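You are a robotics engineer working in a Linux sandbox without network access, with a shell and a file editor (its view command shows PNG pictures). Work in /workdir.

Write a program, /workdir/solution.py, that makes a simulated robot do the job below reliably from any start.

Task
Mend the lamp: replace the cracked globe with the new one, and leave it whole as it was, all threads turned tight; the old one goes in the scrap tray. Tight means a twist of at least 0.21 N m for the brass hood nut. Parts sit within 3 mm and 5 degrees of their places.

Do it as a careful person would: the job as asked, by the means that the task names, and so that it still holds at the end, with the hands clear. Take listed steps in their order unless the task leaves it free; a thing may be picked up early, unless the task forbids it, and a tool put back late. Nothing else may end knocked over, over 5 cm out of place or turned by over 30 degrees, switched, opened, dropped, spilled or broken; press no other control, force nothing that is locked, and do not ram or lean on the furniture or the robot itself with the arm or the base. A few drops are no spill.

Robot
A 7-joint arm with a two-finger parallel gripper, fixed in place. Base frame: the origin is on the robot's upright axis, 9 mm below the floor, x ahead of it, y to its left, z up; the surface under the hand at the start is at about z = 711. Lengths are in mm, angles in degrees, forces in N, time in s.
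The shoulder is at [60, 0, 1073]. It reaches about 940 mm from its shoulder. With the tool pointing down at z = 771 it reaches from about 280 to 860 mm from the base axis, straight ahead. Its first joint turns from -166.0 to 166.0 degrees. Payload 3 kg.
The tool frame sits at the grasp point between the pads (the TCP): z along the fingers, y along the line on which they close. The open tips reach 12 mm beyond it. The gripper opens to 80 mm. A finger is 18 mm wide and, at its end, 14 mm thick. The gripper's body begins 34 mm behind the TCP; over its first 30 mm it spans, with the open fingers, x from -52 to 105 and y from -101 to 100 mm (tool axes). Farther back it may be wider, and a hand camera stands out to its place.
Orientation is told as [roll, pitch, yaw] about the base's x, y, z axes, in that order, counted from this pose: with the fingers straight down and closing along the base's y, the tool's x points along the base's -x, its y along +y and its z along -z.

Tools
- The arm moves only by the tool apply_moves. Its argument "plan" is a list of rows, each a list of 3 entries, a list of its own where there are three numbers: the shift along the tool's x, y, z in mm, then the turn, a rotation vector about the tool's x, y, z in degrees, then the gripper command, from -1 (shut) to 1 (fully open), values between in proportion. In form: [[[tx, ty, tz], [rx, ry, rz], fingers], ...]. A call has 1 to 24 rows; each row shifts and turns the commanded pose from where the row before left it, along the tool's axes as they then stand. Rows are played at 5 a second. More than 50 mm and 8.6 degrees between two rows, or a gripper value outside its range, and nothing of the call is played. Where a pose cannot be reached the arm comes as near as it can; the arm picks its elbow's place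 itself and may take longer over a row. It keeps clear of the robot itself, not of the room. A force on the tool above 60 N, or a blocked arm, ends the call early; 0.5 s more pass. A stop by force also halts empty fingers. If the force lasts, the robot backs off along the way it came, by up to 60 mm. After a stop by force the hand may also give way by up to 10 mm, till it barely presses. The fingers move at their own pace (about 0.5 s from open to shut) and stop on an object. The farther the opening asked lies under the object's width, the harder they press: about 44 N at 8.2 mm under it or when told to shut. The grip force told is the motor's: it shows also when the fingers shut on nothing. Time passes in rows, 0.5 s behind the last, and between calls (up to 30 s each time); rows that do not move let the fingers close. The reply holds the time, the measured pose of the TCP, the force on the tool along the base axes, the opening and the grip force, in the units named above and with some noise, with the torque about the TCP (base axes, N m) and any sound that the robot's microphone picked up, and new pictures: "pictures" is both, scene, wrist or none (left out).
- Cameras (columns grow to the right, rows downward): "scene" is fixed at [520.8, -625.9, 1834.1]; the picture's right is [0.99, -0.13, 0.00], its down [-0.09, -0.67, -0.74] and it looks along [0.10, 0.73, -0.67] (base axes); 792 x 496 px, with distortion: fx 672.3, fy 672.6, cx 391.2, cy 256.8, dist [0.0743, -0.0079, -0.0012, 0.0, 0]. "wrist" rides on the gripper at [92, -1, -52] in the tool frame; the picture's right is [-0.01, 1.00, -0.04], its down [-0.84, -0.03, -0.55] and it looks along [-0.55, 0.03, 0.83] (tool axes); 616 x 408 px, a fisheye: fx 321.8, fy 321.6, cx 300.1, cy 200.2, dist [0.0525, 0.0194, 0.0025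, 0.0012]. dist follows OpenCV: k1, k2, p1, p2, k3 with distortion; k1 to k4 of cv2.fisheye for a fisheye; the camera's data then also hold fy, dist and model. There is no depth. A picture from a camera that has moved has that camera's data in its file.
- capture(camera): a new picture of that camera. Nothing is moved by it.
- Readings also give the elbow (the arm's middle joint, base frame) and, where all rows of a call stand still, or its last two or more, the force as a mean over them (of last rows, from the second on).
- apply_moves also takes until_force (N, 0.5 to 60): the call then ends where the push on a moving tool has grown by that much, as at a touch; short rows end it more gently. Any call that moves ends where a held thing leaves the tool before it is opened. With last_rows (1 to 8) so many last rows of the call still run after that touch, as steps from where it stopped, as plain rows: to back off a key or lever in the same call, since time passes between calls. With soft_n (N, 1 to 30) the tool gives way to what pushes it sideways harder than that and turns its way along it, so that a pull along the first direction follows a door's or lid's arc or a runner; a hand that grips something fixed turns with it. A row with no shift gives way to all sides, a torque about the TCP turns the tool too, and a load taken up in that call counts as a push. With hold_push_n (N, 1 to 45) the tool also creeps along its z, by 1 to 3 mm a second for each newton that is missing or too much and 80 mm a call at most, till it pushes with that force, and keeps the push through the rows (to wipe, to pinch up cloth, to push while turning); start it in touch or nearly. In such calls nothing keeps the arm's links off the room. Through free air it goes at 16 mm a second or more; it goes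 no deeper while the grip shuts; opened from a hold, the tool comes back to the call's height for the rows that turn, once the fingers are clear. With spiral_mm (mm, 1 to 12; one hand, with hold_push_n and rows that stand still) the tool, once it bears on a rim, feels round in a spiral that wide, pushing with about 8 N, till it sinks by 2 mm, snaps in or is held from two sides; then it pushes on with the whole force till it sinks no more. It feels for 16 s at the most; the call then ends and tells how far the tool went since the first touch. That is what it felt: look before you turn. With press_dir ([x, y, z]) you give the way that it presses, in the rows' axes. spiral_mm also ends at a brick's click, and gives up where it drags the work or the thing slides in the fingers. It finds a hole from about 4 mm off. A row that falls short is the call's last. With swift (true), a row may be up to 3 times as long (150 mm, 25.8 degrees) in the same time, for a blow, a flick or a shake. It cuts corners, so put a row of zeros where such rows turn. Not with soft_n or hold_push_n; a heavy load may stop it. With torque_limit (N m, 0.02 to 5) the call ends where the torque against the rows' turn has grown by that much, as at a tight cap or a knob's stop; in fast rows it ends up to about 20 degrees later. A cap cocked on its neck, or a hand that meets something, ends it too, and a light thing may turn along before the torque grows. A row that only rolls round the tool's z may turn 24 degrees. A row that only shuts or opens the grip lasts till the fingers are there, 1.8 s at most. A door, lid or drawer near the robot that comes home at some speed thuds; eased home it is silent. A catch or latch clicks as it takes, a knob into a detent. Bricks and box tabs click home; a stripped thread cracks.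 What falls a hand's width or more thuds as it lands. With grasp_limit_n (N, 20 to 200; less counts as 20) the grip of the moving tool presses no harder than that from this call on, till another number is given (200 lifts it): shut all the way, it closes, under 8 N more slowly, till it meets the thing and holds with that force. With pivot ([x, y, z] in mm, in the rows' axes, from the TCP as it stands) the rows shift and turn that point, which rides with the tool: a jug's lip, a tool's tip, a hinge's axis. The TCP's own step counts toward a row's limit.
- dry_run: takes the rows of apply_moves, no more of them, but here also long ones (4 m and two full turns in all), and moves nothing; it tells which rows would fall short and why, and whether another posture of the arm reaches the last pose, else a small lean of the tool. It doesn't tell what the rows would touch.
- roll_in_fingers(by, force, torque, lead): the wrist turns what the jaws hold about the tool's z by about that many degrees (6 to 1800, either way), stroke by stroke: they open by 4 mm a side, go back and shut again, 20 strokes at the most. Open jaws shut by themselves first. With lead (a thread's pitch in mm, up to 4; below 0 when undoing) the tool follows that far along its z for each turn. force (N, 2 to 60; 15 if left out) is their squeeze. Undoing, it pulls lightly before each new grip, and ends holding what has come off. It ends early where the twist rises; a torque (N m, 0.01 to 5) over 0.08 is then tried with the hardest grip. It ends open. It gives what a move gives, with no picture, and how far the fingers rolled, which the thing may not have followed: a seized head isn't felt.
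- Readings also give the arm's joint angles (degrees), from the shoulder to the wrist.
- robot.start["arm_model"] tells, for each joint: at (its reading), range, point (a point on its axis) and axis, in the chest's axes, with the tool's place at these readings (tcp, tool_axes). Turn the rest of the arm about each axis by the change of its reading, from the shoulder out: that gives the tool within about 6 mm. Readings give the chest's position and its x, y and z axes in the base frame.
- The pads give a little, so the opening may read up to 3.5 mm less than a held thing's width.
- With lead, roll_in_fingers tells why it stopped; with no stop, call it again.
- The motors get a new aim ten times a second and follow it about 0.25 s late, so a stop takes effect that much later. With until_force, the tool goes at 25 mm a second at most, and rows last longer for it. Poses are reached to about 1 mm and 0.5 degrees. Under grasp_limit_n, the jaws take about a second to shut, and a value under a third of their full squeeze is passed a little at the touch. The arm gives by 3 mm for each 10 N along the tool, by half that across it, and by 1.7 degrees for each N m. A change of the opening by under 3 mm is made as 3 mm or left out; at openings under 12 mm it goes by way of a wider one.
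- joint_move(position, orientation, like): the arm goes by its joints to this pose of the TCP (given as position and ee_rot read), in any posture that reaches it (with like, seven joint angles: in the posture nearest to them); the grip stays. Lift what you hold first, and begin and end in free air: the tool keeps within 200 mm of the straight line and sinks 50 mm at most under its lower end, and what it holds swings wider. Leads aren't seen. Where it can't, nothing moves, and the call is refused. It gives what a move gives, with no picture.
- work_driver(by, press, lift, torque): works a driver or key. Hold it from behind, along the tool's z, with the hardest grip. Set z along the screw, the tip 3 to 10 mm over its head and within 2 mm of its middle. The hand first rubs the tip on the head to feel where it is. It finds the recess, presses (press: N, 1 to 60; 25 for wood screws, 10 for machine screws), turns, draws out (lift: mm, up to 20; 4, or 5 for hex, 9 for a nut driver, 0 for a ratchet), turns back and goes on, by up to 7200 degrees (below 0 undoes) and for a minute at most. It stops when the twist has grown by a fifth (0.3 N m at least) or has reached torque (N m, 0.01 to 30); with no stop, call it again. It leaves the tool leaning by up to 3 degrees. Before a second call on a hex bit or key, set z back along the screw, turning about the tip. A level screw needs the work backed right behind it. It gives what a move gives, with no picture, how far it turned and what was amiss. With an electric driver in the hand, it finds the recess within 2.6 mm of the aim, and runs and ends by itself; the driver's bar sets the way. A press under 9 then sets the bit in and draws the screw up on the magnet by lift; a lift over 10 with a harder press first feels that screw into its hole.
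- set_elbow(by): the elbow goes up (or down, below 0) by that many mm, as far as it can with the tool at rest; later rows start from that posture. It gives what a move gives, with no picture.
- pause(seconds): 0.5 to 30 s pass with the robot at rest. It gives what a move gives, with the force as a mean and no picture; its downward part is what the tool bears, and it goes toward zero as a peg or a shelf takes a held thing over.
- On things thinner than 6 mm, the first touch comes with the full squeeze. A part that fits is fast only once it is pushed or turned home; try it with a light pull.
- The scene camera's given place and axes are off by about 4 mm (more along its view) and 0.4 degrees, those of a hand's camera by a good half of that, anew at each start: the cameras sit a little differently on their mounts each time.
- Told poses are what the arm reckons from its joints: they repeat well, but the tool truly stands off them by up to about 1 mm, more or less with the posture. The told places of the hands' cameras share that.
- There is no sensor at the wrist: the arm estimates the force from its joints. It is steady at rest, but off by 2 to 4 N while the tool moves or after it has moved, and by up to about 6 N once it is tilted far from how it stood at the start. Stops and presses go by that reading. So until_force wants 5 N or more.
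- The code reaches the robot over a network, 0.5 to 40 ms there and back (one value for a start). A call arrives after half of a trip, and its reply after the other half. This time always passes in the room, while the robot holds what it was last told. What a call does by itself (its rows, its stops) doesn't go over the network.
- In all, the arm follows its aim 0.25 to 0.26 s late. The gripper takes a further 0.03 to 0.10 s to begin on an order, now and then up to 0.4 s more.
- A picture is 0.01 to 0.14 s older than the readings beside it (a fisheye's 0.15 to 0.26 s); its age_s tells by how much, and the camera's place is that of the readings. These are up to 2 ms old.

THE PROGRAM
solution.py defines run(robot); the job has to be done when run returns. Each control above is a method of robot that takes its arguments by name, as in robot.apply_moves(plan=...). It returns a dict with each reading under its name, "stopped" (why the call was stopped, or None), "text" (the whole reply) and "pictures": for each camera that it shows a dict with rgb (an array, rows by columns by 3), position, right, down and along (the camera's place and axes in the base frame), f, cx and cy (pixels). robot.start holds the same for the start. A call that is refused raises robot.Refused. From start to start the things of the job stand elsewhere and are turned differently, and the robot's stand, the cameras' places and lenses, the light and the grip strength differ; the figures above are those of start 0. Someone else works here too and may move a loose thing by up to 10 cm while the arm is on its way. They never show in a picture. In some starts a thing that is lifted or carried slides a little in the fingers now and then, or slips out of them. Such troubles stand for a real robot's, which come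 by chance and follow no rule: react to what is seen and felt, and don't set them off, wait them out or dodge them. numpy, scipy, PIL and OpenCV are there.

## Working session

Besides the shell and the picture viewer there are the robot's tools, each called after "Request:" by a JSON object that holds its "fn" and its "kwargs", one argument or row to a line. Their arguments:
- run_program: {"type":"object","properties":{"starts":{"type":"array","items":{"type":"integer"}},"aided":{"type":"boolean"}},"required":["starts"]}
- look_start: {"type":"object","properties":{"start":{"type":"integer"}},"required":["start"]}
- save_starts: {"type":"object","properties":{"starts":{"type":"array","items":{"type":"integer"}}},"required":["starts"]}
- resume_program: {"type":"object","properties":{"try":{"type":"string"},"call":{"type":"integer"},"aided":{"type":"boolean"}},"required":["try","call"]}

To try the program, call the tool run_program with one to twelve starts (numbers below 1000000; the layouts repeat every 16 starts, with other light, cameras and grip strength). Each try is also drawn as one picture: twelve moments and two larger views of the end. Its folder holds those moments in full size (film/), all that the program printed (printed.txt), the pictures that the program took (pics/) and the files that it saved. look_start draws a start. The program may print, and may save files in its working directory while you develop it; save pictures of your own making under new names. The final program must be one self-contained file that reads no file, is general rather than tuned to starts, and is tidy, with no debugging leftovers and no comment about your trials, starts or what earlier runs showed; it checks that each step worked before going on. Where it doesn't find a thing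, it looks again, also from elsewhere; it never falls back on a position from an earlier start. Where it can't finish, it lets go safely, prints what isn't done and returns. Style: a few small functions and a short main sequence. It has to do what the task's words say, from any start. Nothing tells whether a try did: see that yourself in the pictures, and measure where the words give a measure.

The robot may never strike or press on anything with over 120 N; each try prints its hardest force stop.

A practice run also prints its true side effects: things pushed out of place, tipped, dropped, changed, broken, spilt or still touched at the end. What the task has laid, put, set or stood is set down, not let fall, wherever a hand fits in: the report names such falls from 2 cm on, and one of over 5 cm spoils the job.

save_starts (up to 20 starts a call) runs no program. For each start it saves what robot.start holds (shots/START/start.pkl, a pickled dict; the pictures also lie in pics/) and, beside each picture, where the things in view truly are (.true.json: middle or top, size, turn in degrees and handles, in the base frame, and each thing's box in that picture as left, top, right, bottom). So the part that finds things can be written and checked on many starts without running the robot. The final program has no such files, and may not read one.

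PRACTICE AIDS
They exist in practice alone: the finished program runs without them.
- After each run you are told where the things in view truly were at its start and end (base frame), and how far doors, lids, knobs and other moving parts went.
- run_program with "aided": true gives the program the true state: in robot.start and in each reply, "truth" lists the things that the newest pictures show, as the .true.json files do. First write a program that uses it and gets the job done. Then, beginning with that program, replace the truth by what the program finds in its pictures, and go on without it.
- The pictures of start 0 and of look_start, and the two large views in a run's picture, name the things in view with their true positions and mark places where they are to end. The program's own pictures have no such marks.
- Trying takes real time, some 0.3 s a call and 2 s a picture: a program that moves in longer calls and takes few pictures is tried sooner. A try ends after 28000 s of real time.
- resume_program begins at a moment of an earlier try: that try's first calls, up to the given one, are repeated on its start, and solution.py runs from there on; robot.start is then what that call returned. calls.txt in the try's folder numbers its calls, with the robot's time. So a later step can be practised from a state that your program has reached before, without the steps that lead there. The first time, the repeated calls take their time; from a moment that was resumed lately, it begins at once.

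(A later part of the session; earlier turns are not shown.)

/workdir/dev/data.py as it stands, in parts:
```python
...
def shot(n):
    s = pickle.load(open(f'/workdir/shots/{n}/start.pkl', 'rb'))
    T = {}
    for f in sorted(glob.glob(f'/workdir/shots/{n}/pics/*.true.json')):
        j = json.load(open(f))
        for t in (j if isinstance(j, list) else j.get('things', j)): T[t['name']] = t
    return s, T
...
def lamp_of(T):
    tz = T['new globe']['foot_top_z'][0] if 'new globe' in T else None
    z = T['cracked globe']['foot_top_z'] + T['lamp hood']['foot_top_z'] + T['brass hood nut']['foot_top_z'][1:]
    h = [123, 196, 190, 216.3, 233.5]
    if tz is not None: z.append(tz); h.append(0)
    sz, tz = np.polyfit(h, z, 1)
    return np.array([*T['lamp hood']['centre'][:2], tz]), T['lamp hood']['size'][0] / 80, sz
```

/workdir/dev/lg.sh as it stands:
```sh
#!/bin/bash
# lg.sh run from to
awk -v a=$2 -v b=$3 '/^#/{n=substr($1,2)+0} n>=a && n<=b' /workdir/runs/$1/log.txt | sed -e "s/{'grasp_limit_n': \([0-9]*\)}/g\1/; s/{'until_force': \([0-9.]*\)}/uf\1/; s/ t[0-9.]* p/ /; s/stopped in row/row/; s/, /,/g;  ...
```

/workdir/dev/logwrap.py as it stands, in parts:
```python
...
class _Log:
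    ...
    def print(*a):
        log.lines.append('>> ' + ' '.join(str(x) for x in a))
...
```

View /workdir/start0/pics/000_scene.png

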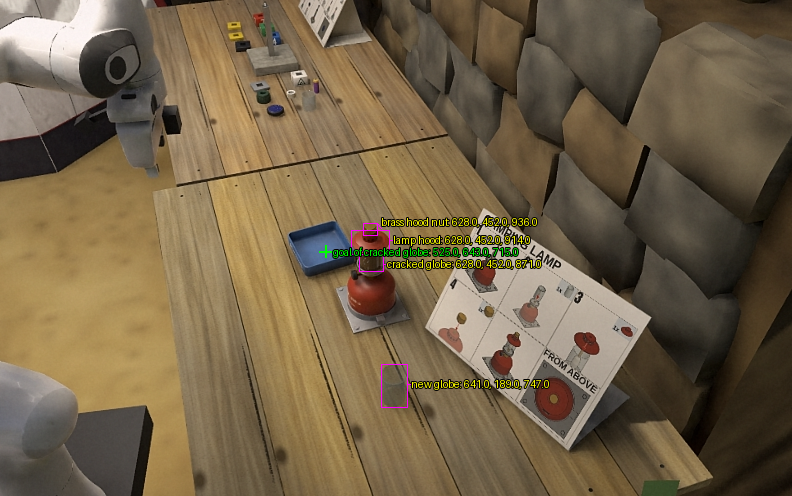

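```bash
cd /workdir; cat dev/aided.py | sed -n 60,200p; ls runs/011_start11 runs/011_start11/pics | head -60; cat runs/011_start11/*.txt | grep -v '^#' | tail -5 | cut -c1-300
```

```text
        axes = self.aim_axes if axes is None else axes
        rows = self.rows_to(position, axes, step)
        self.aim, self.aim_axes = position, axes
        for first in range(0, len(rows), 24):
            if self.call("apply_moves", plan=rows[first:first + 24], **options):
                break
        return self.reading["stopped"]
    def grip(self, width, force=25):
        self.fingers = float(np.clip(width / 40 - 1, -1, 1))
        self.call("apply_moves", plan=[STILL + [self.fingers]] * 3, grasp_limit_n=force)
        return self.reading["grip_width"]

def run(robot):
    arm = Arm(robot)
    T = {}
    def upd(r):
        for t in r['truth']:
            T[t['name']] = t
    def look(tag, cam='wrist'):
        upd(robot.capture(camera=cam))
    def top(n):
        t = T[n]
        return at(t['centre'], t['foot_top_z'][1]) if 'centre' in t else np.array(t['top'])
    upd(robot.start)
    nut, hood, old = top('brass hood nut'), top('lamp hood'), top('cracked globe')
    tz = T['new globe']['foot_top_z'][0]; sz = (nut[2] - tz) / 233.5; gh = 73 * sz
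    az = arm.bearing(nut); out, side = heading(az), heading(az + 90); A = tool_axes(az)
    safe = tz + 228 * sz + 45
    def travel(p, axes, z):
        arm.move(at(arm.position, max(z, arm.position[2])))
        arm.move(at(p, max(z, p[2])), axes)
        if p[2] < z: arm.move(p, axes)
    for s in (0, 170, -170):
        arm.move(at(nut, tz + 380) - 170 * out + s * side, A); look('survey')
    look('survey', 'scene')
    arm.move(nut + 10 * UP - 90 * out, tool_axes(az, 25)); look('lamp')
    arm.move(nut + 45 * UP - 50 * out, A)
    for d in (-80, 170, 85, 0):
        arm.move(nut + 40 * UP - 15 * out - 15 * heading(az + d), tool_axes(az + d)); look('lamp')
    def obstacles(skip=()):
        o = [(*nut[:2], 62)]
        for n, r in (('new globe', 30), ('scrap tray', 80)):
            if n not in skip: o.append((*top(n)[:2], r))
        if 'leaflet' in T:
            c = T['leaflet']; u = heading(c['yaw']); v = heading(c['yaw'] + 90)
            for a in np.linspace(-.5, .5, 21):
                o.append((*(np.array(c['centre']) + a * c['size'][0] * u - (c['size'][1] / 2 - 30) * v)[:2], 5))
        return np.array(o)
    def clearance(p, yaw, o):
        d = o[:, :2] - p[:2]; x = -d @ heading(yaw)[:2]; y = np.abs(d @ heading(yaw + 90)[:2])
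        def box(x0, x1, w): return np.hypot(np.maximum(0, np.maximum(x0 - x, x - x1)), np.maximum(0, y - w))
        return (np.minimum(np.minimum(box(-32, 32, 102), box(-52, 0, 50)), box(0, 112, 25)) - o[:, 2]).min()
    def spot(taken):
        o = obstacles(); best = []
        for r in (150, 180, 210):
            for a in range(70, 291, 10):
                p = at(nut, tz) + r * heading(az + a); rr = np.linalg.norm((p - arm.shoulder)[:2])
                if not 430 < rr < 750 or any(np.linalg.norm((p - q)[:2]) < 110 for q in taken): continue
                for dy in (0, -30, 30, -60, 60):
                    best.append((min(clearance(p, az + dy, o), 70) - 0.1 * abs(dy) - 0.03 * r - 0.02 * abs(a - 180), tuple(p), az + dy))
        b = max(best); return np.array(b[1]), tool_axes(b[2])
    def park(n, p, axes, below, width):
        travel(at(p, tz + below + 25), axes, safe); look('held ' + n)
        arm.move(at(p, tz + below - 6), axes, step=2, until_force=6); arm.grip(width)
        arm.move(arm.position + 50 * UP, step=15); look('parked ' + n)
    arm.grip(45, 200); arm.move(nut - 3 * UP, A, step=10); look('at nut')
    for i in range(6):
        if arm.call('roll_in_fingers', by=-1800, force=20, lead=-1.0, torque=0.6): break
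    arm.fingers = -1; look('held nut')
    arm.move(arm.position + 30 * UP, step=8); arm.move(at(nut, safe), A); look('held nut')
    N, NA = spot([]); park('nut', N, NA, 17.3 * sz - 3, 50)
    travel(hood + 45 * UP, A, safe); arm.grip(60); look('over hood')
    arm.move(hood + (13 - 13 * sz) * UP, A, step=8); arm.grip(0); look('held hood')
    arm.move(hood + 50 * UP, step=5); look('held hood')
    H, HA = spot([N]); park('hood', H, HA, 26 * sz, 70)
    gr = T['cracked globe']['size'][0] / 2; th = np.radians(50)
    depth = min(31.5 / np.cos(th) - 31.5 * sz, (31.5 - gr * np.sin(th)) / np.cos(th)); print('depth', depth)
    high = tz + 228 * sz + gh - depth + 25
    LA = tool_axes(az + 180, -50)
    travel(old + 55 * UP, A, safe); arm.grip(80); look('over old')
    arm.move(old + 90 * UP - 30 * out); arm.move(old + 90 * UP - 30 * out, tool_axes(az + 180)); arm.move(old + 70 * UP, LA); look('over old')
    arm.move(old + 20 * UP, LA); arm.move(old - depth * UP, LA, step=5, until_force=9); look('at old'); arm.grip(0); look('held old')
    arm.move(at(nut, high), step=7); look('held old')
    for k in range(2):
        tr = top('scrap tray'); TA = tool_axes(arm.bearing(tr) + 180, -50)
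        arm.move(at(tr, high) if k == 0 else at(tr, tz + gh + 60), TA); look('tray')
    tr = top('scrap tray'); arm.move(at(tr, tz + gh + 60))
    for k in range(2): arm.move(at(tr, tz + gh - depth - 5), step=3, until_force=7)
    arm.grip(80)
    arm.move(arm.position + 70 * UP, step=15); look('parked old')
    arm.move(at(arm.position, safe + 50) - 60 * out); arm.move(arm.position, tool_axes(arm.bearing(tr) + 180))
    for k in range(3):
        g = top('new globe'); b = arm.bearing(g); o = obstacles(['new globe', 'scrap tray'])
        _, yaw = max((min(clearance(g + 45 * heading(b + d), b + d + 180, o), clearance(g + 20 * heading(b + d), b + d + 180, o), clearance(g + 120 * heading(b + d), b + d + 180, o) + 30, 45) - 0.1 * abs(d - 180), b + d) for d in list(range(80, 201, 10)))
        GA = tool_axes(yaw, -50); print('globe grasp', yaw - b, _)
        travel(at(g, safe + 30) - 60 * heading(b), tool_axes(b), safe + 30); look('over new')
        if np.linalg.norm(top('new globe') - g) > 3: continue
        arm.move(arm.position, tool_axes(b + 90)); look('over new')
        arm.move(arm.position, tool_axes(yaw)); look('over new')
        arm.move(at(g, safe + 30), GA)
        arm.move(g + 90 * UP, GA); look('near new')
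        arm.move(g + 25 * UP, GA); look('near new')
        if np.linalg.norm(top('new globe') - g) < 3: break
    arm.move(g - depth * UP, GA, step=6, until_force=9); look('at new'); arm.grip(0); look('held new')
    arm.move(g + 50 * UP, step=10); look('held new')
    arm.move(at(g, high)); arm.move(at(nut, high), LA); look('held new')
    def held(n):
        if arm.reading['grip_width'] < 10 or top('cracked globe')[2] > tz + 120: print('LOST', n, T[n]); look('lost'); look('lost', 'scene'); raise Trouble(n)
        return top(n) - arm.position
    try:
        off = held('new globe')
        arm.move(old - off + 25 * UP, step=5, until_force=7); look('held new')
        off = held('new globe'); arm.move(old - off + 18 * UP)
        arm.move(old - off - 5 * UP, step=1.5, until_force=7); arm.move(old - off - 5 * UP, step=1.5, until_force=7); look('held new'); arm.grip(80)
        arm.move(old + 55 * UP, step=10); look('seated new'); arm.move(old + 90 * UP - 30 * out, tool_axes(az + 180)); arm.move(arm.position, A); arm.move(old + 55 * UP); look('seated new')
        def fetch(n, axes, dz, width):
            travel(top(n) + 110 * UP, axes, safe); arm.grip(width); look('near ' + n)
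            arm.move(top(n) + 35 * UP); look('near ' + n)
            arm.move(top(n) + 25 * UP)
            arm.move(top(n) + dz * UP, axes, step=6); arm.grip(0); look('held ' + n)
            travel(at(nut, safe), A, safe); look('held ' + n)
            return held(n)
        off = fetch('lamp hood', HA, 13 - 13 * sz, 65)
        arm.move(hood - off + 38 * sz * UP, A)
        arm.move(hood - off - 4 * UP, step=2, until_force=6); look('held lamp hood')
        if arm.position[2] > hood[2] - off[2] + 2.5:
            arm.call('apply_moves', plan=[STILL + [-1]] * 3, hold_push_n=8, spiral_mm=4); look('held lamp hood')
        arm.grip(60); arm.move(hood + 45 * UP, step=10); look('seated hood')
        off = fetch('brass hood nut', NA, 13.5 - 17.3 * sz, 50)
        arm.move(nut - off + 16 * UP, A); arm.move(nut - off, step=1.5, until_force=6); look('held brass hood nut')
        arm.grip(0, 200)
        for i in range(5):
            if arm.call('roll_in_fingers', by=1800, force=20, lead=1.0, torque=0.3): break
        arm.fingers = 0.1
        arm.move(at(nut, hood[2] + 13.5), tool_axes(az + 40)); look('at nut')
        def twist(n):
            v = []
            for k in range(n):
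                arm.call('apply_moves', plan=[[[0, 0, 0], [0, 0, 3], arm.fingers]]); v.append(arm.reading['wrist_torque'][2])
            return v
        free = twist(20); arm.move(at(nut, hood[2] + 13.5), tool_axes(az + 40)); arm.grip(0, 200); f = arm.reading['grasp_force']; tight = twist(32)
runs/011_start11:
calls.txt
film
film.png
log.txt
pics
pics.pkl
printed.txt
solution.py

runs/011_start11/pics:
000_scene.json
000_scene.png
000_wrist.json
000_wrist.png
002_wrist.json
002_wrist.png
004_wrist.json
004_wrist.png
007_wrist.json
007_wrist.png
009_wrist.json
009_wrist.png
013_wrist.json
013_wrist.png
017_wrist.json
017_wrist.png
019_wrist.json
019_wrist.png
022_wrist.json
022_wrist.png
025_wrist.json
025_wrist.png
040_wrist.json
040_wrist.png
044_scene.json
044_scene.png
046_wrist.json
046_wrist.png
048_wrist.json
048_wrist.png
051_wrist.json
051_wrist.png
054_wrist.json
054_wrist.png
060_wrist.json
060_wrist.png
064_wrist.json
064_wrist.png
067_wrist.json
067_wrist.png
070_scene.json
070_scene.png
072_wrist.json
072_wrist.png
074_wrist.json
074_wrist.png
077_wrist.json
077_wrist.png
080_wrist.json
>> DROP lamp hood 128 207 246
>> LANDED lamp hood at [-117.  -63.    0.] tilt 0
>> DROP cracked globe 65 181 279
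>> LANDED cracked globe at [-183. -102. -672.] tilt 90
['>> LANDED cracked globe at [-183. -102. -672.] tilt 90'] real 397
```

```bash
cd /workdir; sed -n 68,200p runs/011_start11/solution.py | sed '/development only/,$d'; echo -------; sed -n 95,200p runs/009_start1/solution.py | sed '/development only/,$d'
```

```text
    arm = Arm(robot)
    T = {}
    def upd(r):
        for t in r['truth']:
            T[t['name']] = t
    def look(tag, cam='wrist'):
        upd(robot.capture(camera=cam))
    def top(n):
        t = T[n]
        return at(t['centre'], t['foot_top_z'][1]) if 'centre' in t else np.array(t['top'])
    upd(robot.start)
    nut, hood, old = top('brass hood nut'), top('lamp hood'), top('cracked globe')
    tz = T['new globe']['foot_top_z'][0]; sz = (nut[2] - tz) / 233.5; gh = 73 * sz
    az = arm.bearing(nut); out, side = heading(az), heading(az + 90); A = tool_axes(az)
    safe = tz + 228 * sz + 45
    def travel(p, axes, z):
        arm.move(at(arm.position, max(z, arm.position[2])))
        arm.move(at(p, max(z, p[2])), axes)
        if p[2] < z: arm.move(p, axes)
    rng = np.random.default_rng(int(robot.start['pictures']['wrist']['f'] * 10))
    for s in (0, 170, -170):
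        arm.move(at(nut, tz + 380) - 170 * out + s * side, A); look('survey')
    arm.move(nut + 10 * UP - 90 * out, tool_axes(az, 25)); look('lamp')
    arm.move(nut + 45 * UP - 50 * out, A)
    for d in (-80, 170, 85, 0):
        arm.move(nut + 40 * UP - 15 * out - 15 * heading(az + d), tool_axes(az + d)); look('lamp')
    def views(n):
        robot.pause(seconds=4); look('fallen ' + n, 'scene')
        for s in (-130, 130):
            arm.move(at(nut, tz + 380) - 170 * out + s * side, A); look('fallen ' + n)
        t = T[n]; c = np.array(t['centre']); print('LANDED', n, 'at', np.round([(c - nut) @ out, (c - nut) @ side, t['foot_top_z'][0] - tz]), 'tilt', t['tilt'])
        if c[2] > tz and 380 < np.linalg.norm((c - arm.shoulder)[:2]) < 780:
            z = safe if np.linalg.norm((c - nut)[:2]) < 190 else tz + 140
            for d in (-45, 45):
                travel(at(c, z), tool_axes(arm.bearing(c) + d), z if d > 0 else safe); look('fallen ' + n)
        arm.move(at(arm.position, safe))
    def drop(n, z):
        arm.move(at(arm.position, z), step=7)
        arm.move(at(nut, z), A); look('held ' + n)
        a = rng.uniform(130, 230); d = rng.uniform(20, 150); down = rng.random() < 0.35
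        p = at(nut, z) + d * heading(az + a)
        if down: d = 150; p = at(nut, z) + d * heading(az + a); arm.move(p); p = p - rng.uniform(30, 150) * UP
        rows = arm.rows_to(p, A, 20); rows[-1][2] = 1.0; arm.fingers = 1.0
        arm.call('apply_moves', plan=rows); print('DROP', n, round(d), round(a), round(p[2] - tz)); views(n)
    arm.grip(45, 200); arm.move(nut - 3 * UP, A, step=10); look('at nut')
    for i in range(6):
        if arm.call('roll_in_fingers', by=-1800, force=25, lead=-1.0, torque=0.8): break
    arm.fingers = -1; arm.move(arm.position + 30 * UP, step=8); arm.move(arm.position, A); arm.call('set_elbow', by=100)
    drop('brass hood nut', nut[2] + 35)
    travel(hood + 45 * UP, A, safe); arm.grip(60); look('over hood')
    arm.move(hood + (13 - 13 * sz) * UP, A, step=8); arm.grip(0, 200); look('held hood'); drop('lamp hood', hood[2] + 52)
    travel(old + 55 * UP, A, safe); look('over old')
    arm.move(old + max(-4, 31.5 * sz - 32.5) * UP, step=5); arm.grip(0, 200); look('held old'); drop('cracked globe', tz + 228 * sz + gh + 8)


-------
```

```bash
cd /workdir; dev/lg.sh 013_start8 1 200 170 | cut -c1-170 | sed -n '1,22p;52,125p'
```

```text
#1 move  [318.8,300.6,1026.5] [-0.1,-0.1,49.3] F[-0.9,0.3,0.8] Tz0.01 w80.0/0.0  q[47,-23,1,149,0,53,0]
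#2 move  [384.2,376.5,924.0] [0.0,0.1,49.2] F[-1.2,0.4,0.3] Tz-0.05 w80.0/0.1  q[46,4,2,137,0,38,0] |scrap tray ([302,611,664],-73,0) |leaflet ([753,290,782],-49,0)
#3 look:lamp pic2
#4 grip g200 [383.9,376.3,923.6] [0.0,0.0,49.2] F[-1.0,0.4,0.1] Tz-0.04 w40.0/0.2  q[46,4,2,137,0,38,0]
#5 move  [384.4,376.4,876.1] [0.0,0.1,49.2] F[0.4,0.3,0.2] Tz0.07 w40.0/0.0  q[46,10,2,138,-1,31,0]
#6 roll_to>roll  [384.2,376.5,876.2] [-0.1,0.0,-11.2] F[-1.1,0.7,0.7] Tz0.07 w40.0/0.0  q[52,10,-3,138,0,31,59]
#7 grip g200 [383.9,375.6,876.1] [-0.2,0.0,-10.8] F[-1.4,-1.9,0.9] Tz0.11 w24.0/32.9  q[52,10,-2,138,0,31,59]
#8 roll  [381.6,375.8,876.7] [-0.2,-0.2,-170.5] F[-8.3,-2.4,3.5] Tz-0.06 w24.0/32.8  q[29,10,19,138,-6,31,-135] |nut ([384,376,871],156,0)
#9 move  [381.6,375.8,876.7] [-0.2,-0.3,-170.5] F[-5.3,0.3,-6.0] Tz-0.07 w24.0/33.4  q[29,10,19,138,-6,31,-135]
#10 move  [381.6,375.8,876.7] [-0.2,-0.3,-170.6] F[-7.3,-1.4,1.3] Tz-0.09 w24.0/33.2  q[29,10,19,138,-6,31,-135]
#11 grip g200 [381.6,375.9,876.7] [-0.2,-0.3,-170.3] F[0.4,1.2,1.5] Tz-0.05 w40.0/0.1  q[29,10,19,138,-6,31,-135]
#12 roll_to>roll  [384.7,376.2,876.9] [-0.1,-0.2,-11.0] F[-0.6,0.5,0.1] Tz0.04 w40.0/0.0  q[49,10,0,138,0,31,60]
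#13 grip g200 [384.5,375.5,876.7] [-0.2,-0.1,-10.9] F[-1.4,-1.7,0.3] Tz-0.01 w23.8/32.6  q[49,10,0,138,0,31,60]
#14 roll  [381.0,375.6,877.4] [0.0,-0.2,-170.4] F[-10.8,-1.8,2.9] Tz0.02 w23.8/32.5  q[26,10,21,138,-7,31,-134] |nut ([384,376,872],-4,0)
#15 move  [381.0,375.6,877.5] [0.0,-0.3,-170.4] F[-8.0,2.1,-7.1] Tz0.03 w23.8/33.0  q[26,10,21,138,-7,31,-135]
#16 move  [381.0,375.6,877.5] [0.0,-0.3,-170.4] F[-10.6,-0.7,2.6] Tz0.03 w23.8/32.4  q[26,11,21,138,-7,31,-135]
#17 grip g200 [381.0,375.6,877.4] [0.0,-0.3,-170.2] F[-0.9,1.4,0.2] Tz0.0 w39.8/0.0  q[26,10,21,138,-7,31,-135]
#18 roll_to>roll  [384.1,376.2,877.8] [0.0,-0.1,-11.0] F[-1.1,-0.3,0.3] Tz0.11 w39.8/0.1  q[47,10,1,138,0,31,60]
#19 grip g200 [384.0,375.7,877.8] [-0.1,-0.1,-10.9] F[-1.6,-2.2,1.0] Tz0.04 w24.2/33.0  q[47,10,1,138,0,31,60]
#20 roll  [381.3,375.5,878.5] [0.1,-0.2,-170.4] F[-10.1,-2.8,5.2] Tz0.06 w24.2/32.9  q[25,10,22,138,-7,32,-134] |nut ([384,376,872],-163,0)
#21 move  [381.3,375.5,878.5] [0.1,-0.3,-170.4] F[-7.9,0.0,-4.2] Tz0.04 w24.2/32.9  q[25,10,22,138,-7,32,-134]
#22 move  [381.3,375.5,878.5] [0.1,-0.3,-170.4] F[-9.8,-2.5,3.6] Tz0.03 w24.2/33.2  q[25,11,22,138,-7,32,-134]
#52 move  [381.7,375.8,881.9] [0.1,-0.3,-170.6] F[-8.9,-0.1,2.5] Tz-0.13 w23.2/33.2  q[22,10,26,138,-8,32,-134]
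#53 grip g200 [381.7,375.8,881.9] [0.0,-0.3,-170.4] F[-0.1,1.7,0.1] Tz-0.12 w40.2/0.0  q[22,10,26,138,-8,32,-134]
#54 roll_to>roll  [383.9,376.1,882.4] [0.0,-0.2,-11.2] F[-0.9,0.3,1.5] Tz-0.11 w40.2/0.2  q[43,9,5,138,-2,32,62]
#55 grip g200 [383.9,375.8,882.5] [0.0,-0.2,-10.6] F[-0.9,-0.5,1.3] Tz-0.19 w24.2/32.8  q[43,9,5,138,-2,32,61]
#56 roll  [381.7,375.8,883.2] [0.1,-0.1,-170.5] F[-9.7,-3.6,6.1] Tz-0.08 w24.2/33.5  q[22,10,26,138,-8,32,-133] |nut ([384,376,876],-40,0)
#57 move  [381.7,375.8,883.2] [0.1,-0.1,-170.5] F[-4.4,-0.9,-4.7] Tz-0.07 w24.2/33.1  q[22,10,26,138,-8,32,-133]
#58 move  [381.7,375.8,883.2] [0.1,-0.1,-170.5] F[-6.4,-3.0,2.8] Tz-0.07 w24.2/32.7  q[22,10,26,138,-8,32,-133]
#59 grip g200 [381.7,375.8,883.2] [0.1,-0.1,-170.3] F[0.0,-0.6,0.9] Tz-0.08 w40.2/0.0  q[22,10,26,138,-8,32,-134]
#60 roll_to>roll  [384.1,376.4,882.7] [-0.1,-0.2,-11.0] F[-1.0,0.7,-0.3] Tz0.04 w40.2/0.1  q[43,9,6,138,-2,32,62]
#61 grip g200 [384.1,375.6,882.8] [-0.2,-0.2,-11.0] F[-1.1,-2.0,0.5] Tz0.0 w23.5/33.0  q[43,9,6,138,-2,32,62]
#62 roll  [381.7,375.8,882.9] [0.2,-0.2,-170.2] F[-6.3,-2.3,2.7] Tz-0.05 w23.5/32.8  q[21,10,27,138,-9,32,-133] |nut ([384,376,876],161,0)
#63 move  [382.3,375.9,885.7] [0.2,-0.3,-170.3] F[-5.3,-0.5,-1.0] Tz-0.16 w23.5/32.9  q[21,10,27,138,-8,33,-134] |nut ([384,376,879],161,1)
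#64 move  [384.5,376.2,889.2] [0.1,-0.1,-170.6] F[-0.4,0.1,-0.9] Tz-0.2 w23.5/33.1  q[21,10,27,137,-8,33,-134] |nut ([387,376,882],161,0)
#65 move  [384.2,376.0,914.0] [0.1,0.0,-170.7] F[1.6,0.2,-0.9] Tz-0.17 w23.5/33.1  q[20,6,28,137,-5,37,-136] |nut ([386,376,907],160,0)
#66 roll_to>roll  [383.8,376.5,913.3] [0.0,0.0,49.6] F[-1.1,-0.7,-0.1] Tz0.05 w23.5/33.4  q[29,6,19,137,-3,36,2] |nut ([384,375,906],21,1)
#67 look:off pic3
>> strokes 10
#68 roll_to>roll  [384.7,376.3,913.6] [0.2,-0.2,-171.5] F[-0.2,0.2,-0.8] Tz-0.07 w23.5/33.0  q[19,6,29,137,-5,37,-135] |nut ([387,376,907],160,1)
#69 move  [383.0,377.0,898.2] [0.2,-0.1,-170.8] F[-0.7,0.7,0.7] Tz0.01 w23.5/32.5  q[19,8,29,137,-7,34,-134] |nut ([385,377,891],160,0)
#70 move uf7 [383.1,377.6,888.6] [0.2,-0.1,-170.8] F[-2.0,0.6,2.2] Tz-0.05 w23.5/33.2 ['row 10: touch'] q[20,10,28,137,-9,33,-133] |nut ([385,378,882],160,1)
#71 look:on pic4
#72 move  [382.0,375.7,882.2] [0.2,-0.1,-170.8] F[-7.1,0.6,8.8] Tz0.05 w23.5/32.8  q[20,11,28,138,-9,32,-132] |nut ([384,376,876],162,0)
#73 roll_to>roll  [382.0,375.7,882.2] [0.2,-0.1,-170.8] F[-6.9,0.7,8.9] Tz0.06 w23.5/33.1  q[20,11,28,138,-9,32,-132]
#74 grip g20 [382.0,375.7,882.2] [0.2,-0.1,-170.8] F[-7.2,0.6,8.9] Tz0.05 w23.8/20.1  q[20,11,28,138,-9,32,-132]
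#75 roll {'torque_limit': 0.4} [383.4,375.6,881.6] [0.1,-0.2,-10.7] F[-4.9,0.5,4.5] Tz-0.02 w23.8/20.6  q[41,9,7,138,-2,31,61] |nut ([384,376,875],-38,0)
#76 move  [383.4,375.6,881.6] [0.0,-0.1,-10.7] F[-1.8,3.8,-6.7] Tz-0.03 w23.8/20.1  q[41,9,7,138,-2,31,61]
#77 move  [383.4,375.6,881.6] [0.1,-0.1,-10.8] F[-4.2,1.2,1.9] Tz-0.04 w23.8/20.0  q[41,9,7,138,-2,31,61]
#78 grip g200 [384.2,375.7,881.7] [0.1,-0.1,-10.8] F[-1.6,0.9,1.0] Tz-0.07 w39.8/0.0  q[41,9,7,138,-2,31,61]
#79 roll_to>roll  [383.9,375.6,881.4] [0.1,0.1,-170.3] F[-0.8,1.0,0.6] Tz-0.01 w39.8/0.2  q[20,11,28,138,-10,32,-133]
#80 grip g20 [384.1,376.1,881.5] [0.1,0.2,-170.8] F[0.6,2.8,0.3] Tz-0.05 w24.5/19.3  q[20,11,27,138,-10,32,-132]
#81 roll {'torque_limit': 0.4} [381.5,376.3,880.8] [-0.2,0.0,-11.0] F[-8.8,1.2,0.9] Tz-0.02 w24.5/19.4  q[41,9,7,138,-2,32,62] |nut ([384,376,875],122,0)
#82 move  [381.5,376.3,880.9] [-0.3,0.0,-10.9] F[-7.1,3.2,-6.2] Tz0.0 w24.5/19.1  q[41,9,7,138,-2,32,62]
#83 move  [381.5,376.3,880.9] [-0.3,0.0,-10.9] F[-8.5,1.4,0.9] Tz0.0 w24.5/19.0  q[41,9,7,138,-2,32,62]
#84 grip g200 [381.5,376.3,880.9] [-0.3,0.0,-11.1] F[-1.0,0.4,0.6] Tz-0.03 w39.5/0.1  q[41,9,7,138,-2,32,62] |nut ([384,376,875],121,0)
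#85 roll_to>roll  [384.2,375.5,880.8] [0.2,0.2,-170.6] F[-0.7,0.0,0.7] Tz-0.01 w39.5/0.1  q[16,11,31,138,-11,32,-131]
#86 grip g20 [384.1,376.0,881.1] [0.1,0.2,-170.6] F[0.5,2.4,0.5] Tz-0.05 w23.5/17.7  q[16,11,31,138,-11,32,-131]
#87 roll {'torque_limit': 0.4} [381.3,376.1,880.6] [-0.1,0.1,-11.2] F[-7.5,2.1,-0.4] Tz0.05 w23.5/17.8  q[39,9,9,138,-3,31,62] |nut ([384,376,874],-79,0)
#88 move  [381.3,376.2,880.6] [-0.1,0.1,-11.1] F[-8.2,0.8,0.0] Tz0.06 w23.5/18.1  q[39,9,9,138,-3,32,62]
#89 grip g200 [381.2,376.2,880.6] [0.0,0.1,-11.4] F[0.3,0.4,-0.2] Tz0.06 w39.5/0.1  q[39,9,9,138,-3,31,63] |nut ([384,376,874],-80,0)
#90 roll_to>roll  [383.8,375.2,880.6] [0.1,-0.1,-170.5] F[-0.9,1.1,1.7] Tz-0.13 w39.5/0.1  q[13,12,34,138,-12,32,-131]
#91 grip g20 [383.8,376.1,881.1] [0.0,0.0,-170.9] F[-3.3,4.6,0.2] Tz-0.09 w24.5/19.8  q[13,12,34,138,-12,32,-130]
#92 roll {'torque_limit': 0.4} [381.7,376.1,880.3] [-0.1,0.2,-10.5] F[-8.9,2.0,1.1] Tz-0.05 w24.5/19.6  q[37,10,11,138,-3,32,62] |nut ([384,376,874],80,0)
#93 move  [381.7,376.1,880.3] [-0.1,0.2,-10.5] F[-9.0,2.1,1.1] Tz-0.05 w24.5/19.4  q[37,10,11,138,-3,32,62]
#94 grip g200 [381.7,376.1,880.3] [-0.1,0.2,-10.6] F[-0.4,1.3,0.0] Tz-0.08 w39.5/0.1  q[37,10,11,138,-3,32,62]
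#95 roll_to>roll  [384.5,375.1,879.9] [0.0,0.0,-170.4] F[-0.2,-0.1,1.9] Tz-0.12 w39.5/0.0  q[11,12,36,138,-13,32,-130]
#96 grip g20 [384.1,376.2,879.8] [-0.1,0.0,-170.7] F[0.1,4.0,1.6] Tz-0.09 w23.5/18.9  q[11,12,36,138,-13,32,-130] |nut ([384,376,874],82,0)
#97 roll {'torque_limit': 0.4} [381.6,376.1,879.2] [-0.1,0.2,-10.9] F[-9.6,1.3,1.5] Tz-0.02 w23.5/19.3  q[36,10,12,138,-4,31,63] |nut ([384,376,873],-119,0)
#98 move  [381.6,376.1,879.2] [-0.2,0.2,-10.9] F[-10.3,0.5,2.5] Tz-0.03 w23.5/18.8  q[36,10,12,138,-4,32,63]
#99 grip g200 [381.5,376.1,879.2] [-0.2,0.2,-11.1] F[-2.4,0.4,1.0] Tz-0.03 w39.5/0.1  q[36,10,12,138,-4,32,63]
#100 roll_to>roll  [384.1,375.7,879.5] [0.1,-0.1,-170.6] F[-0.8,0.7,0.0] Tz0.0 w39.5/0.1  q[10,12,37,137,-14,32,-129]
#101 grip g20 [383.8,376.3,879.7] [0.0,0.0,-170.6] F[-3.0,3.9,-0.4] Tz-0.08 w24.5/19.7  q[10,12,37,137,-14,32,-129]
#102 roll {'torque_limit': 0.4} [381.7,376.1,879.1] [-0.2,0.2,-11.0] F[-10.0,2.4,1.6] Tz-0.07 w24.5/19.6  q[35,10,13,138,-4,32,63] |nut ([384,376,873],41,0)
#103 move  [381.7,376.1,879.1] [-0.2,0.2,-11.0] F[-9.9,2.5,1.7] Tz-0.07 w24.5/19.9  q[35,10,13,138,-4,32,63]
#104 grip g200 [381.7,376.1,879.1] [-0.2,0.2,-11.2] F[-1.6,0.5,1.2] Tz-0.09 w40.5/0.0  q[35,10,13,138,-4,32,63]
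#105 roll_to>roll  [384.3,375.6,878.9] [0.0,0.0,-170.5] F[-0.6,-0.2,2.5] Tz0.02 w40.5/0.0  q[9,13,38,137,-15,32,-129]
#106 grip g20 [384.1,376.0,879.0] [-0.1,0.0,-171.0] F[1.1,3.6,1.5] Tz-0.02 w24.0/18.9  q[9,13,38,137,-15,32,-129]
#107 roll {'torque_limit': 0.4} [381.1,376.2,878.3] [-0.1,0.3,-10.9] F[-7.7,0.9,0.9] Tz-0.05 w24.0/19.1  q[35,10,14,138,-4,31,63] |nut ([384,376,872],-160,0)
#108 move  [381.1,376.2,878.3] [-0.1,0.3,-10.9] F[-7.8,1.0,1.0] Tz-0.03 w24.0/19.0  q[35,10,14,138,-4,31,63]
#109 grip g200 [381.1,376.2,878.4] [-0.1,0.3,-11.1] F[0.2,0.5,0.3] Tz0.0 w40.0/0.2  q[35,10,14,138,-4,31,63]
#110 roll_to>roll  [384.3,375.4,878.3] [0.0,-0.2,-170.2] F[0.3,1.8,-0.3] Tz0.03 w40.0/0.0  q[8,13,39,137,-15,32,-129]
#111 grip g20 [384.3,376.3,878.6] [0.0,-0.1,-170.6] F[0.2,4.1,0.3] Tz0.03 w24.0/20.0  q[8,13,39,137,-15,32,-129] |nut ([384,376,872],-159,0)
#112 roll {'torque_limit': 0.4} [382.0,376.0,877.7] [-0.1,0.2,-10.9] F[-7.1,1.6,1.2] Tz-0.12 w23.8/18.6  q[34,10,14,138,-4,31,63] |nut ([384,376,871],4,0)
#113 move  [382.0,376.1,877.7] [-0.1,0.2,-10.9] F[-7.9,0.5,2.1] Tz-0.12 w23.8/18.8  q[34,10,14,138,-4,31,63]
#114 grip g200 [381.9,376.1,877.7] [-0.1,0.2,-11.2] F[-0.6,0.2,0.9] Tz-0.07 w39.8/0.0  q[34,10,14,138,-4,31,63]
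#115 roll_to>roll  [384.4,375.2,878.0] [0.2,0.0,-170.2] F[-2.1,0.8,1.4] Tz-0.08 w39.8/0.0  q[7,13,40,137,-16,32,-128]
#116 grip g20 [384.3,375.9,877.7] [0.2,0.1,-170.9] F[-1.5,3.6,1.1] Tz-0.08 w24.5/19.3  q[8,13,39,137,-16,32,-128]
#117 roll {'torque_limit': 0.4} [381.1,376.2,877.0] [-0.1,0.2,-11.0] F[-6.7,1.8,1.0] Tz-0.04 w24.5/19.3  q[34,10,14,138,-4,31,63] |nut ([384,376,871],163,0)
#118 move  [381.2,376.2,877.0] [-0.2,0.2,-11.0] F[-7.3,0.6,2.2] Tz-0.04 w24.5/19.4  q[34,10,14,138,-4,31,63]
#119 grip g200 [381.1,376.2,877.0] [-0.2,0.2,-11.2] F[-0.2,0.5,0.4] Tz-0.01 w40.5/0.1  q[34,10,14,138,-4,31,64]
#120 roll_to>roll  [384.3,375.4,877.0] [0.1,-0.2,-170.7] F[-1.1,0.8,0.0] Tz-0.1 w40.5/0.0  q[7,13,40,137,-16,32,-128]
#121 grip g20 [384.0,376.2,877.0] [0.0,-0.1,-170.6] F[-2.5,4.0,-0.5] Tz-0.07 w23.8/17.9  q[7,13,40,137,-16,32,-128]
#122 roll {'torque_limit': 0.4} [383.7,375.7,876.6] [0.0,0.1,-10.7] F[-3.0,0.4,0.9] Tz0.07 w23.8/18.0  q[34,10,14,138,-5,31,63] |nut ([384,376,871],96,0)
#123 move  [383.8,375.7,876.6] [0.0,0.1,-10.9] F[-2.9,0.4,1.1] Tz0.06 w23.8/18.1  q[34,10,14,138,-5,31,63]
#124 grip g200 [384.5,375.5,876.5] [0.0,0.1,-10.9] F[-0.4,-0.3,1.6] Tz-0.03 w39.8/0.1  q[34,10,14,138,-5,31,63]
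```

```bash
cd /workdir; sed -n '68,200p' runs/010_start10/solution.py | sed '/development only/,$d' | head -70; echo ------; sed -n '200,215p' dev/aided.py; echo ----; dev/lg.sh 008_start2 1 400 200 | grep -n -E 'spiral|left the tool|touch' | cut -c1-260
```

```text
    arm = Arm(robot); L = np.array([538., 635, 0]); az = arm.bearing(L); A = tool_axes(az, 8)
    arm.grip(80); arm.move(at(L, 900), A); arm.move(at(L, 853), A, step=6); arm.grip(0, 200)
    arm.move(at(L, 962), step=7); T = np.array([320., 723, 0]); arm.move(at(T, 962), tool_axes(70, 8)); arm.move(at(T, 770)); arm.move(at(T, 746), step=3); arm.grip(80); arm.move(at(T, 930))
    for name, kw in (('set_elbow', dict(by=100)), ('dry_run', dict(plan=[[[0, 0, 0], [0, 60, 0], 1], [[300, 0, 0], [0, 0, 0], 1], [[0,0,0],[0,0,200],1]])), ('dry_run', dict(plan=[[[0, 0, 0], [0, 10, 0], 1]])), ('pause', dict(seconds=1))):
        r = getattr(robot, name)(**kw); print({k: v for k, v in r.items() if k not in ('truth', 'pictures')} if name == 'dry_run' else list(r))
    print(list(robot.capture(camera='wrist')), list(robot.start))


------
        free = twist(20); arm.move(at(nut, hood[2] + 13.5), tool_axes(az + 40)); arm.grip(0, 200); f = arm.reading['grasp_force']; tight = twist(32)
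        arm.grip(60); arm.move(nut + 40 * UP, step=10); look('end'); arm.move(nut + 130 * UP - 120 * out, A); look('end')
        print('free', round(np.mean(free), 2), round(np.std(free), 2), 'grip', f, 'tight', round(np.mean(tight[16:]), 2))
    except Trouble as e:
        pass
----
36:#36 park>move uf6 [476.0,-159.3,701.1] [0.0,0.0,-3.3] F[0.9,-0.5,0.2] Tz-0.15 w21.9/61.4 ['row 13: touch'] |nut ([476,-159,690],-112,1)
51:#51 park>travel>move  [495.4,-24.3,939.6] [0.2,-0.1,-3.4] F[-0.7,-0.4,-1.0] Tz-0.01 w14.7/0.1 ['heard: thud','row 5: the held thing left the tool'] |hood ([506,-36,695],-83,0)
54:#54 park>move uf6 [494.5,-24.8,719.0] [0.1,0.0,-3.4] F[0.9,0.0,-0.3] Tz0.07 w0.0/18.0 ['row 9: touch'] |hood ([506,-36,694],-83,0)
80:#79 move uf7 [595.4,157.0,756.8] [-0.3,49.8,-163.9] F[-0.9,-2.1,-0.9] Tz0.0 w46.7/23.1 ['row 21: touch'] |cracked globe ([594,157,720],-65,0)
81:#80 move uf7 [595.3,156.7,756.5] [0.2,49.8,-163.5] F[-1.3,-0.7,-2.3] Tz-0.2 w46.7/23.2 ['row 2: touch'] |cracked globe ([594,156,720],-65,0)
113:#111 move uf7 [643.9,-32.9,845.9] [-0.1,50.0,176.5] F[-1.1,-0.8,-2.4] Tz0.22 w47.1/25.8 ['row 16: touch'] |new globe ([644,-33,831],-176,0)
114:#112 move uf7 [643.9,-32.5,845.9] [-0.1,50.0,176.5] F[-1.0,-1.9,-0.8] Tz0.18 w47.1/26.1 ['row 4: touch']
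138:#136 move uf6 [644.1,-32.1,892.2] [-0.2,0.3,-3.4] F[-0.2,-0.1,1.3] Tz-0.04 w29.4/21.3 ['row 20: touch'] |hood ([644,-32,872],-79,0)
158:#156 move uf6 [644.6,-32.6,906.6] [0.1,0.2,-2.9] F[-1.1,-0.1,-1.2] Tz0.13 w22.3/22.2 ['row 7: touch'] |nut ([645,-33,901],-111,1)
```

```bash
cd /workdir; python3 - <<'E'
import sys; sys.path.insert(0,'dev')
import data, numpy as np
for n in range(16):
    s,T=data.shot(n); sh=np.add(s['chest position'],s['arm_model']['point'][0])
    try: b,sxy,sz=data.lamp_of(T)
    except Exception as e: print(n,'?',list(T)); continue
    d=b-sh; r=np.hypot(*d[:2]); az=np.degrees(np.arctan2(d[1],d[0])); out=np.array([d[0],d[1],0])/r; side=np.array([-out[1],out[0],0])
    f=lambda k:(np.round([(np.array(T[k]['centre'])-b)@out,(np.array(T[k]['centre'])-b)@side]).astype(int).tolist() if k in T else None)
    print(n,'r',int(r),'az',int(az),'dz',int(d[2]),'s',round(sxy,2),round(sz,2),'globe',f('new globe'),'tray',f('scrap tray'),'card',f('leaflet'),'start',np.round([(np.array(s['position'])-b)@out,(np.array(s['position'])-b)@side,s['position'][2]-b[2]]), s['ee_rot'])
print(s['arm_model']); print(T['scrap tray']); print(T['brass hood nut'])
E
```

```text
Traceback (most recent call last):
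  File "<stdin>", line 9, in <module>
  File "<stdin>", line 8, in <lambda>
KeyError: 'centre'
```

```bash
cd /workdir; python3 - <<'E'
import sys; sys.path.insert(0,'dev')
import data, numpy as np
for n in range(16):
    s,T=data.shot(n); sh=np.add(s['chest position'],s['arm_model']['point'][0])
    try: b,sxy,sz=data.lamp_of(T)
    except Exception as e: print(n,'?',list(T)); continue
    d=b-sh; r=np.hypot(*d[:2]); az=np.degrees(np.arctan2(d[1],d[0])); out=np.array([d[0],d[1],0])/r; side=np.array([-out[1],out[0],0])
    c=lambda k:np.array(T[k].get('centre',T[k].get('top')))
    f=lambda k:(np.round([(c(k)-b)@out,(c(k)-b)@side]).astype(int).tolist() if k in T else None)
    print(n,'r',int(r),'az',int(az),'dz',int(d[2]),'s',round(sxy,2),round(sz,2),'globe',f('new globe'),'tray',f('scrap tray'),'card',f('leaflet'),'start',np.round([(np.array(s['position'])-b)@out,(np.array(s['position'])-b)@side,s['position'][2]-b[2]]), s['ee_rot'])
print(s['arm_model']); print(T['scrap tray']); print(T['brass hood nut'])
E
grep -h -A1 -B1 spiral runs/*/log.txt | cut -c1-420 | head -12; cat runs/010_start10/printed.txt | cut -c1-1200; grep '>>' runs/010_start10/log.txt | cut -c1-900
```

```text
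0 r 725 az 38 dz -361 s 1.0 1.0 globe [-154, -214] tray [38, 214] card None start [-316.  200.  469.] [0.0, 0.0, 0.0]
1 r 672 az 32 dz -324 s 0.99 0.94 globe [-108, -154] tray [77, 308] card None start [-383. -185.  407.] [0.0, -0.1, 0.1]
2 r 584 az -3 dz -390 s 0.91 0.93 globe [26, -134] tray [-61, 187] card None start [-180.   50.  417.] [0.0, 0.0, 0.0]
3 r 695 az 29 dz -365 s 1.02 1.04 globe [-20, -139] tray [-91, 343] card None start [-300.  -24.  471.] [0.0, 0.0, 0.0]
4 r 706 az 36 dz -318 s 1.02 1.05 globe [-14, -233] tray [-43, 271] card None start [-289.  -39.  463.] [0.0, -0.1, 0.1]
5 r 727 az 40 dz -252 s 1.1 1.04 globe [38, -244] tray [-32, 372] card None start [-447.  314.  464.] [0.0, 0.0, 0.0]
6 r 691 az 29 dz -417 s 0.96 0.9 globe [31, -135] tray [-30, 320] card None start [-266.  321.  482.] [0.0, 0.0, 0.0]
7 r 705 az -19 dz -337 s 0.89 0.95 globe [17, -201] tray [-160, 291] card None start [-268.  113.  451.] [0.0, 0.0, 0.1]
8 r 496 az 49 dz -425 s 0.96 0.99 globe [175, 30] tray [124, 216] card None start [-87. -97. 488.] [-0.1, 0.0, 0.1]
9 r 705 az 41 dz -356 s 1.04 1.05 globe [-18, -142] tray [64, 238] card None start [-378.  257.  421.] [0.0, 0.0, 0.1]
10 r 794 az 53 dz -392 s 0.86 0.9 globe [-73, -105] tray [-61, 227] card None start [-409.  312.  399.] [0.0, 0.0, -0.1]
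11 r 745 az 49 dz -402 s 0.89 0.9 globe [-142, -212] tray [-48, 226] card None start [-417.  363.  452.] [0.2, 0.0, -0.1]
12 r 653 az -1 dz -295 s 1.02 1.09 globe [-128, -142] tray [-29, 361] card None start [-371. -221.  498.] [0.0, 0.0, 0.2]
13 r 592 az 48 dz -244 s 1.09 1.11 globe [-1, -164] tray [-72, 200] card None start [-299. -214.  467.] [0.0, 0.0, 0.0]
14 r 649 az -58 dz -274 s 0.99 1.05 globe [65, -128] tray [-133, 313] card None start [-230. -126.  484.] [0.0, 0.0, -0.1]
15 r 726 az 30 dz -401 s 0.95 1.02 globe [8, -127] tray [-186, 220] card None start [-454.  244.  478.] [0.1, -0.1, -0.1]
{'at': [69.61, -35.21, 2.37, 140.43, 1.37, 74.66, 71.3], 'range': [[-164.0, 164.0], [-99.0, 99.0], [-164.0, 164.0], [6.0, 174.0], [-164.0, 164.0], [-33.0, 179.0], [-209.0, 119.0]], 'point': [[60.0, 0.0, 0.0], [60.0, 0.0, 0.0], [-3.5, -170.8, 258.2], [16.8, -106.5, 305.7], [141.4, 265.4, 284.3], [141.4, 265.4, 284.3], [169.9, 348.8, 177.5]], 'axis': [[0.0, 0.0, 1.0], [-0.9374, 0.3484, 0.0], [-0.2008, -0.5404, 0.8171], [-0.9483, 0.3164, -0.0238], [0.3113, 0.9132, -0.2629], [-0.9466, 0.3225, -0.0008], [0.0013, 0.0013, -1.0]], 'slides': [False, False, False, False, False, False, False], 'tcp': [170.1, 349.0, 77.5], 'tool_axes': [[-1.0, 0.0019, -0.0013], [0.0019, 1.0, 0.0013], [0.0013, 0.0013, -1.0]]}
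{'name': 'scrap tray', 'top': [413.0, 465.0, 676.0], 'size': [120.0, 112.0], 'yaw': -57.0}
{'name': 'brass hood nut', 'centre': [685.0, 370.0, 902.0], 'size': [25.0, 25.0, 18.0], 'yaw': -48.0, 'tilt': 0, 'foot_top_z': [893.0, 911.0], 'box': [315, 358, 327, 369]}
[">> ['stopped', 'text', 'taken', 'truth', 'pictures'] ['stopped', 'text', 'time', 'position', 'ee_rot', 'ft_force', 'wrist_torque', 'grip_width', 'grasp_force', 'joint angles', 'elbow', 'chest position', 'chest axes', 'taken', 'truth', 'pictures', 'arm_model']"] real 19
>> ['stopped', 'text', 'time', 'position', 'ee_rot', 'ft_force', 'wrist_torque', 'grip_width', 'grasp_force', 'joint angles', 'elbow', 'out of reach, approached as far as the arm can', 'chest position', 'chest axes', 'truth', 'pictures']
>> {'stopped': None, 'text': 'would fall short: row 1, 2, 3 (row 1: the arm is stretched; short by 0.0 mm and 42.0 degrees; no clear posture reaches the last pose from here; it does with the tool turned by [28.0, -2.0, -10.0] degrees about the base axes)', 'would fall short': 'row 1, 2, 3 (row 1: the arm is stretched; short by 0.0 mm and 42.0 degrees; no clear posture reaches the last pose from here; it does with the tool turned by [28.0, -2.0, -10.0] degrees about the base axes)'}
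>> {'stopped': None, 'text': 'every row is in reach', 'every row is in reach': ''}
>> ['stopped', 'text', 'time', 'position', 'ee_rot', 'ft_force', 'mean force', 'wrist_torque', 'grip_width', 'grasp_force', 'joint angles', 'elbow', 'chest position', 'chest axes', 'truth', 'pictures']
>> ['stopped', 'text', 'taken', 'truth', 'pictures'] ['stopped', 'text', 'time', 'position', 'ee_rot', 'ft_force', 'wrist_torque', 'grip_width', 'grasp_force', 'joint angles', 'elbow', 'chest position', 'chest axes', 'taken', 'truth', 'pictures', 'arm_model']
```

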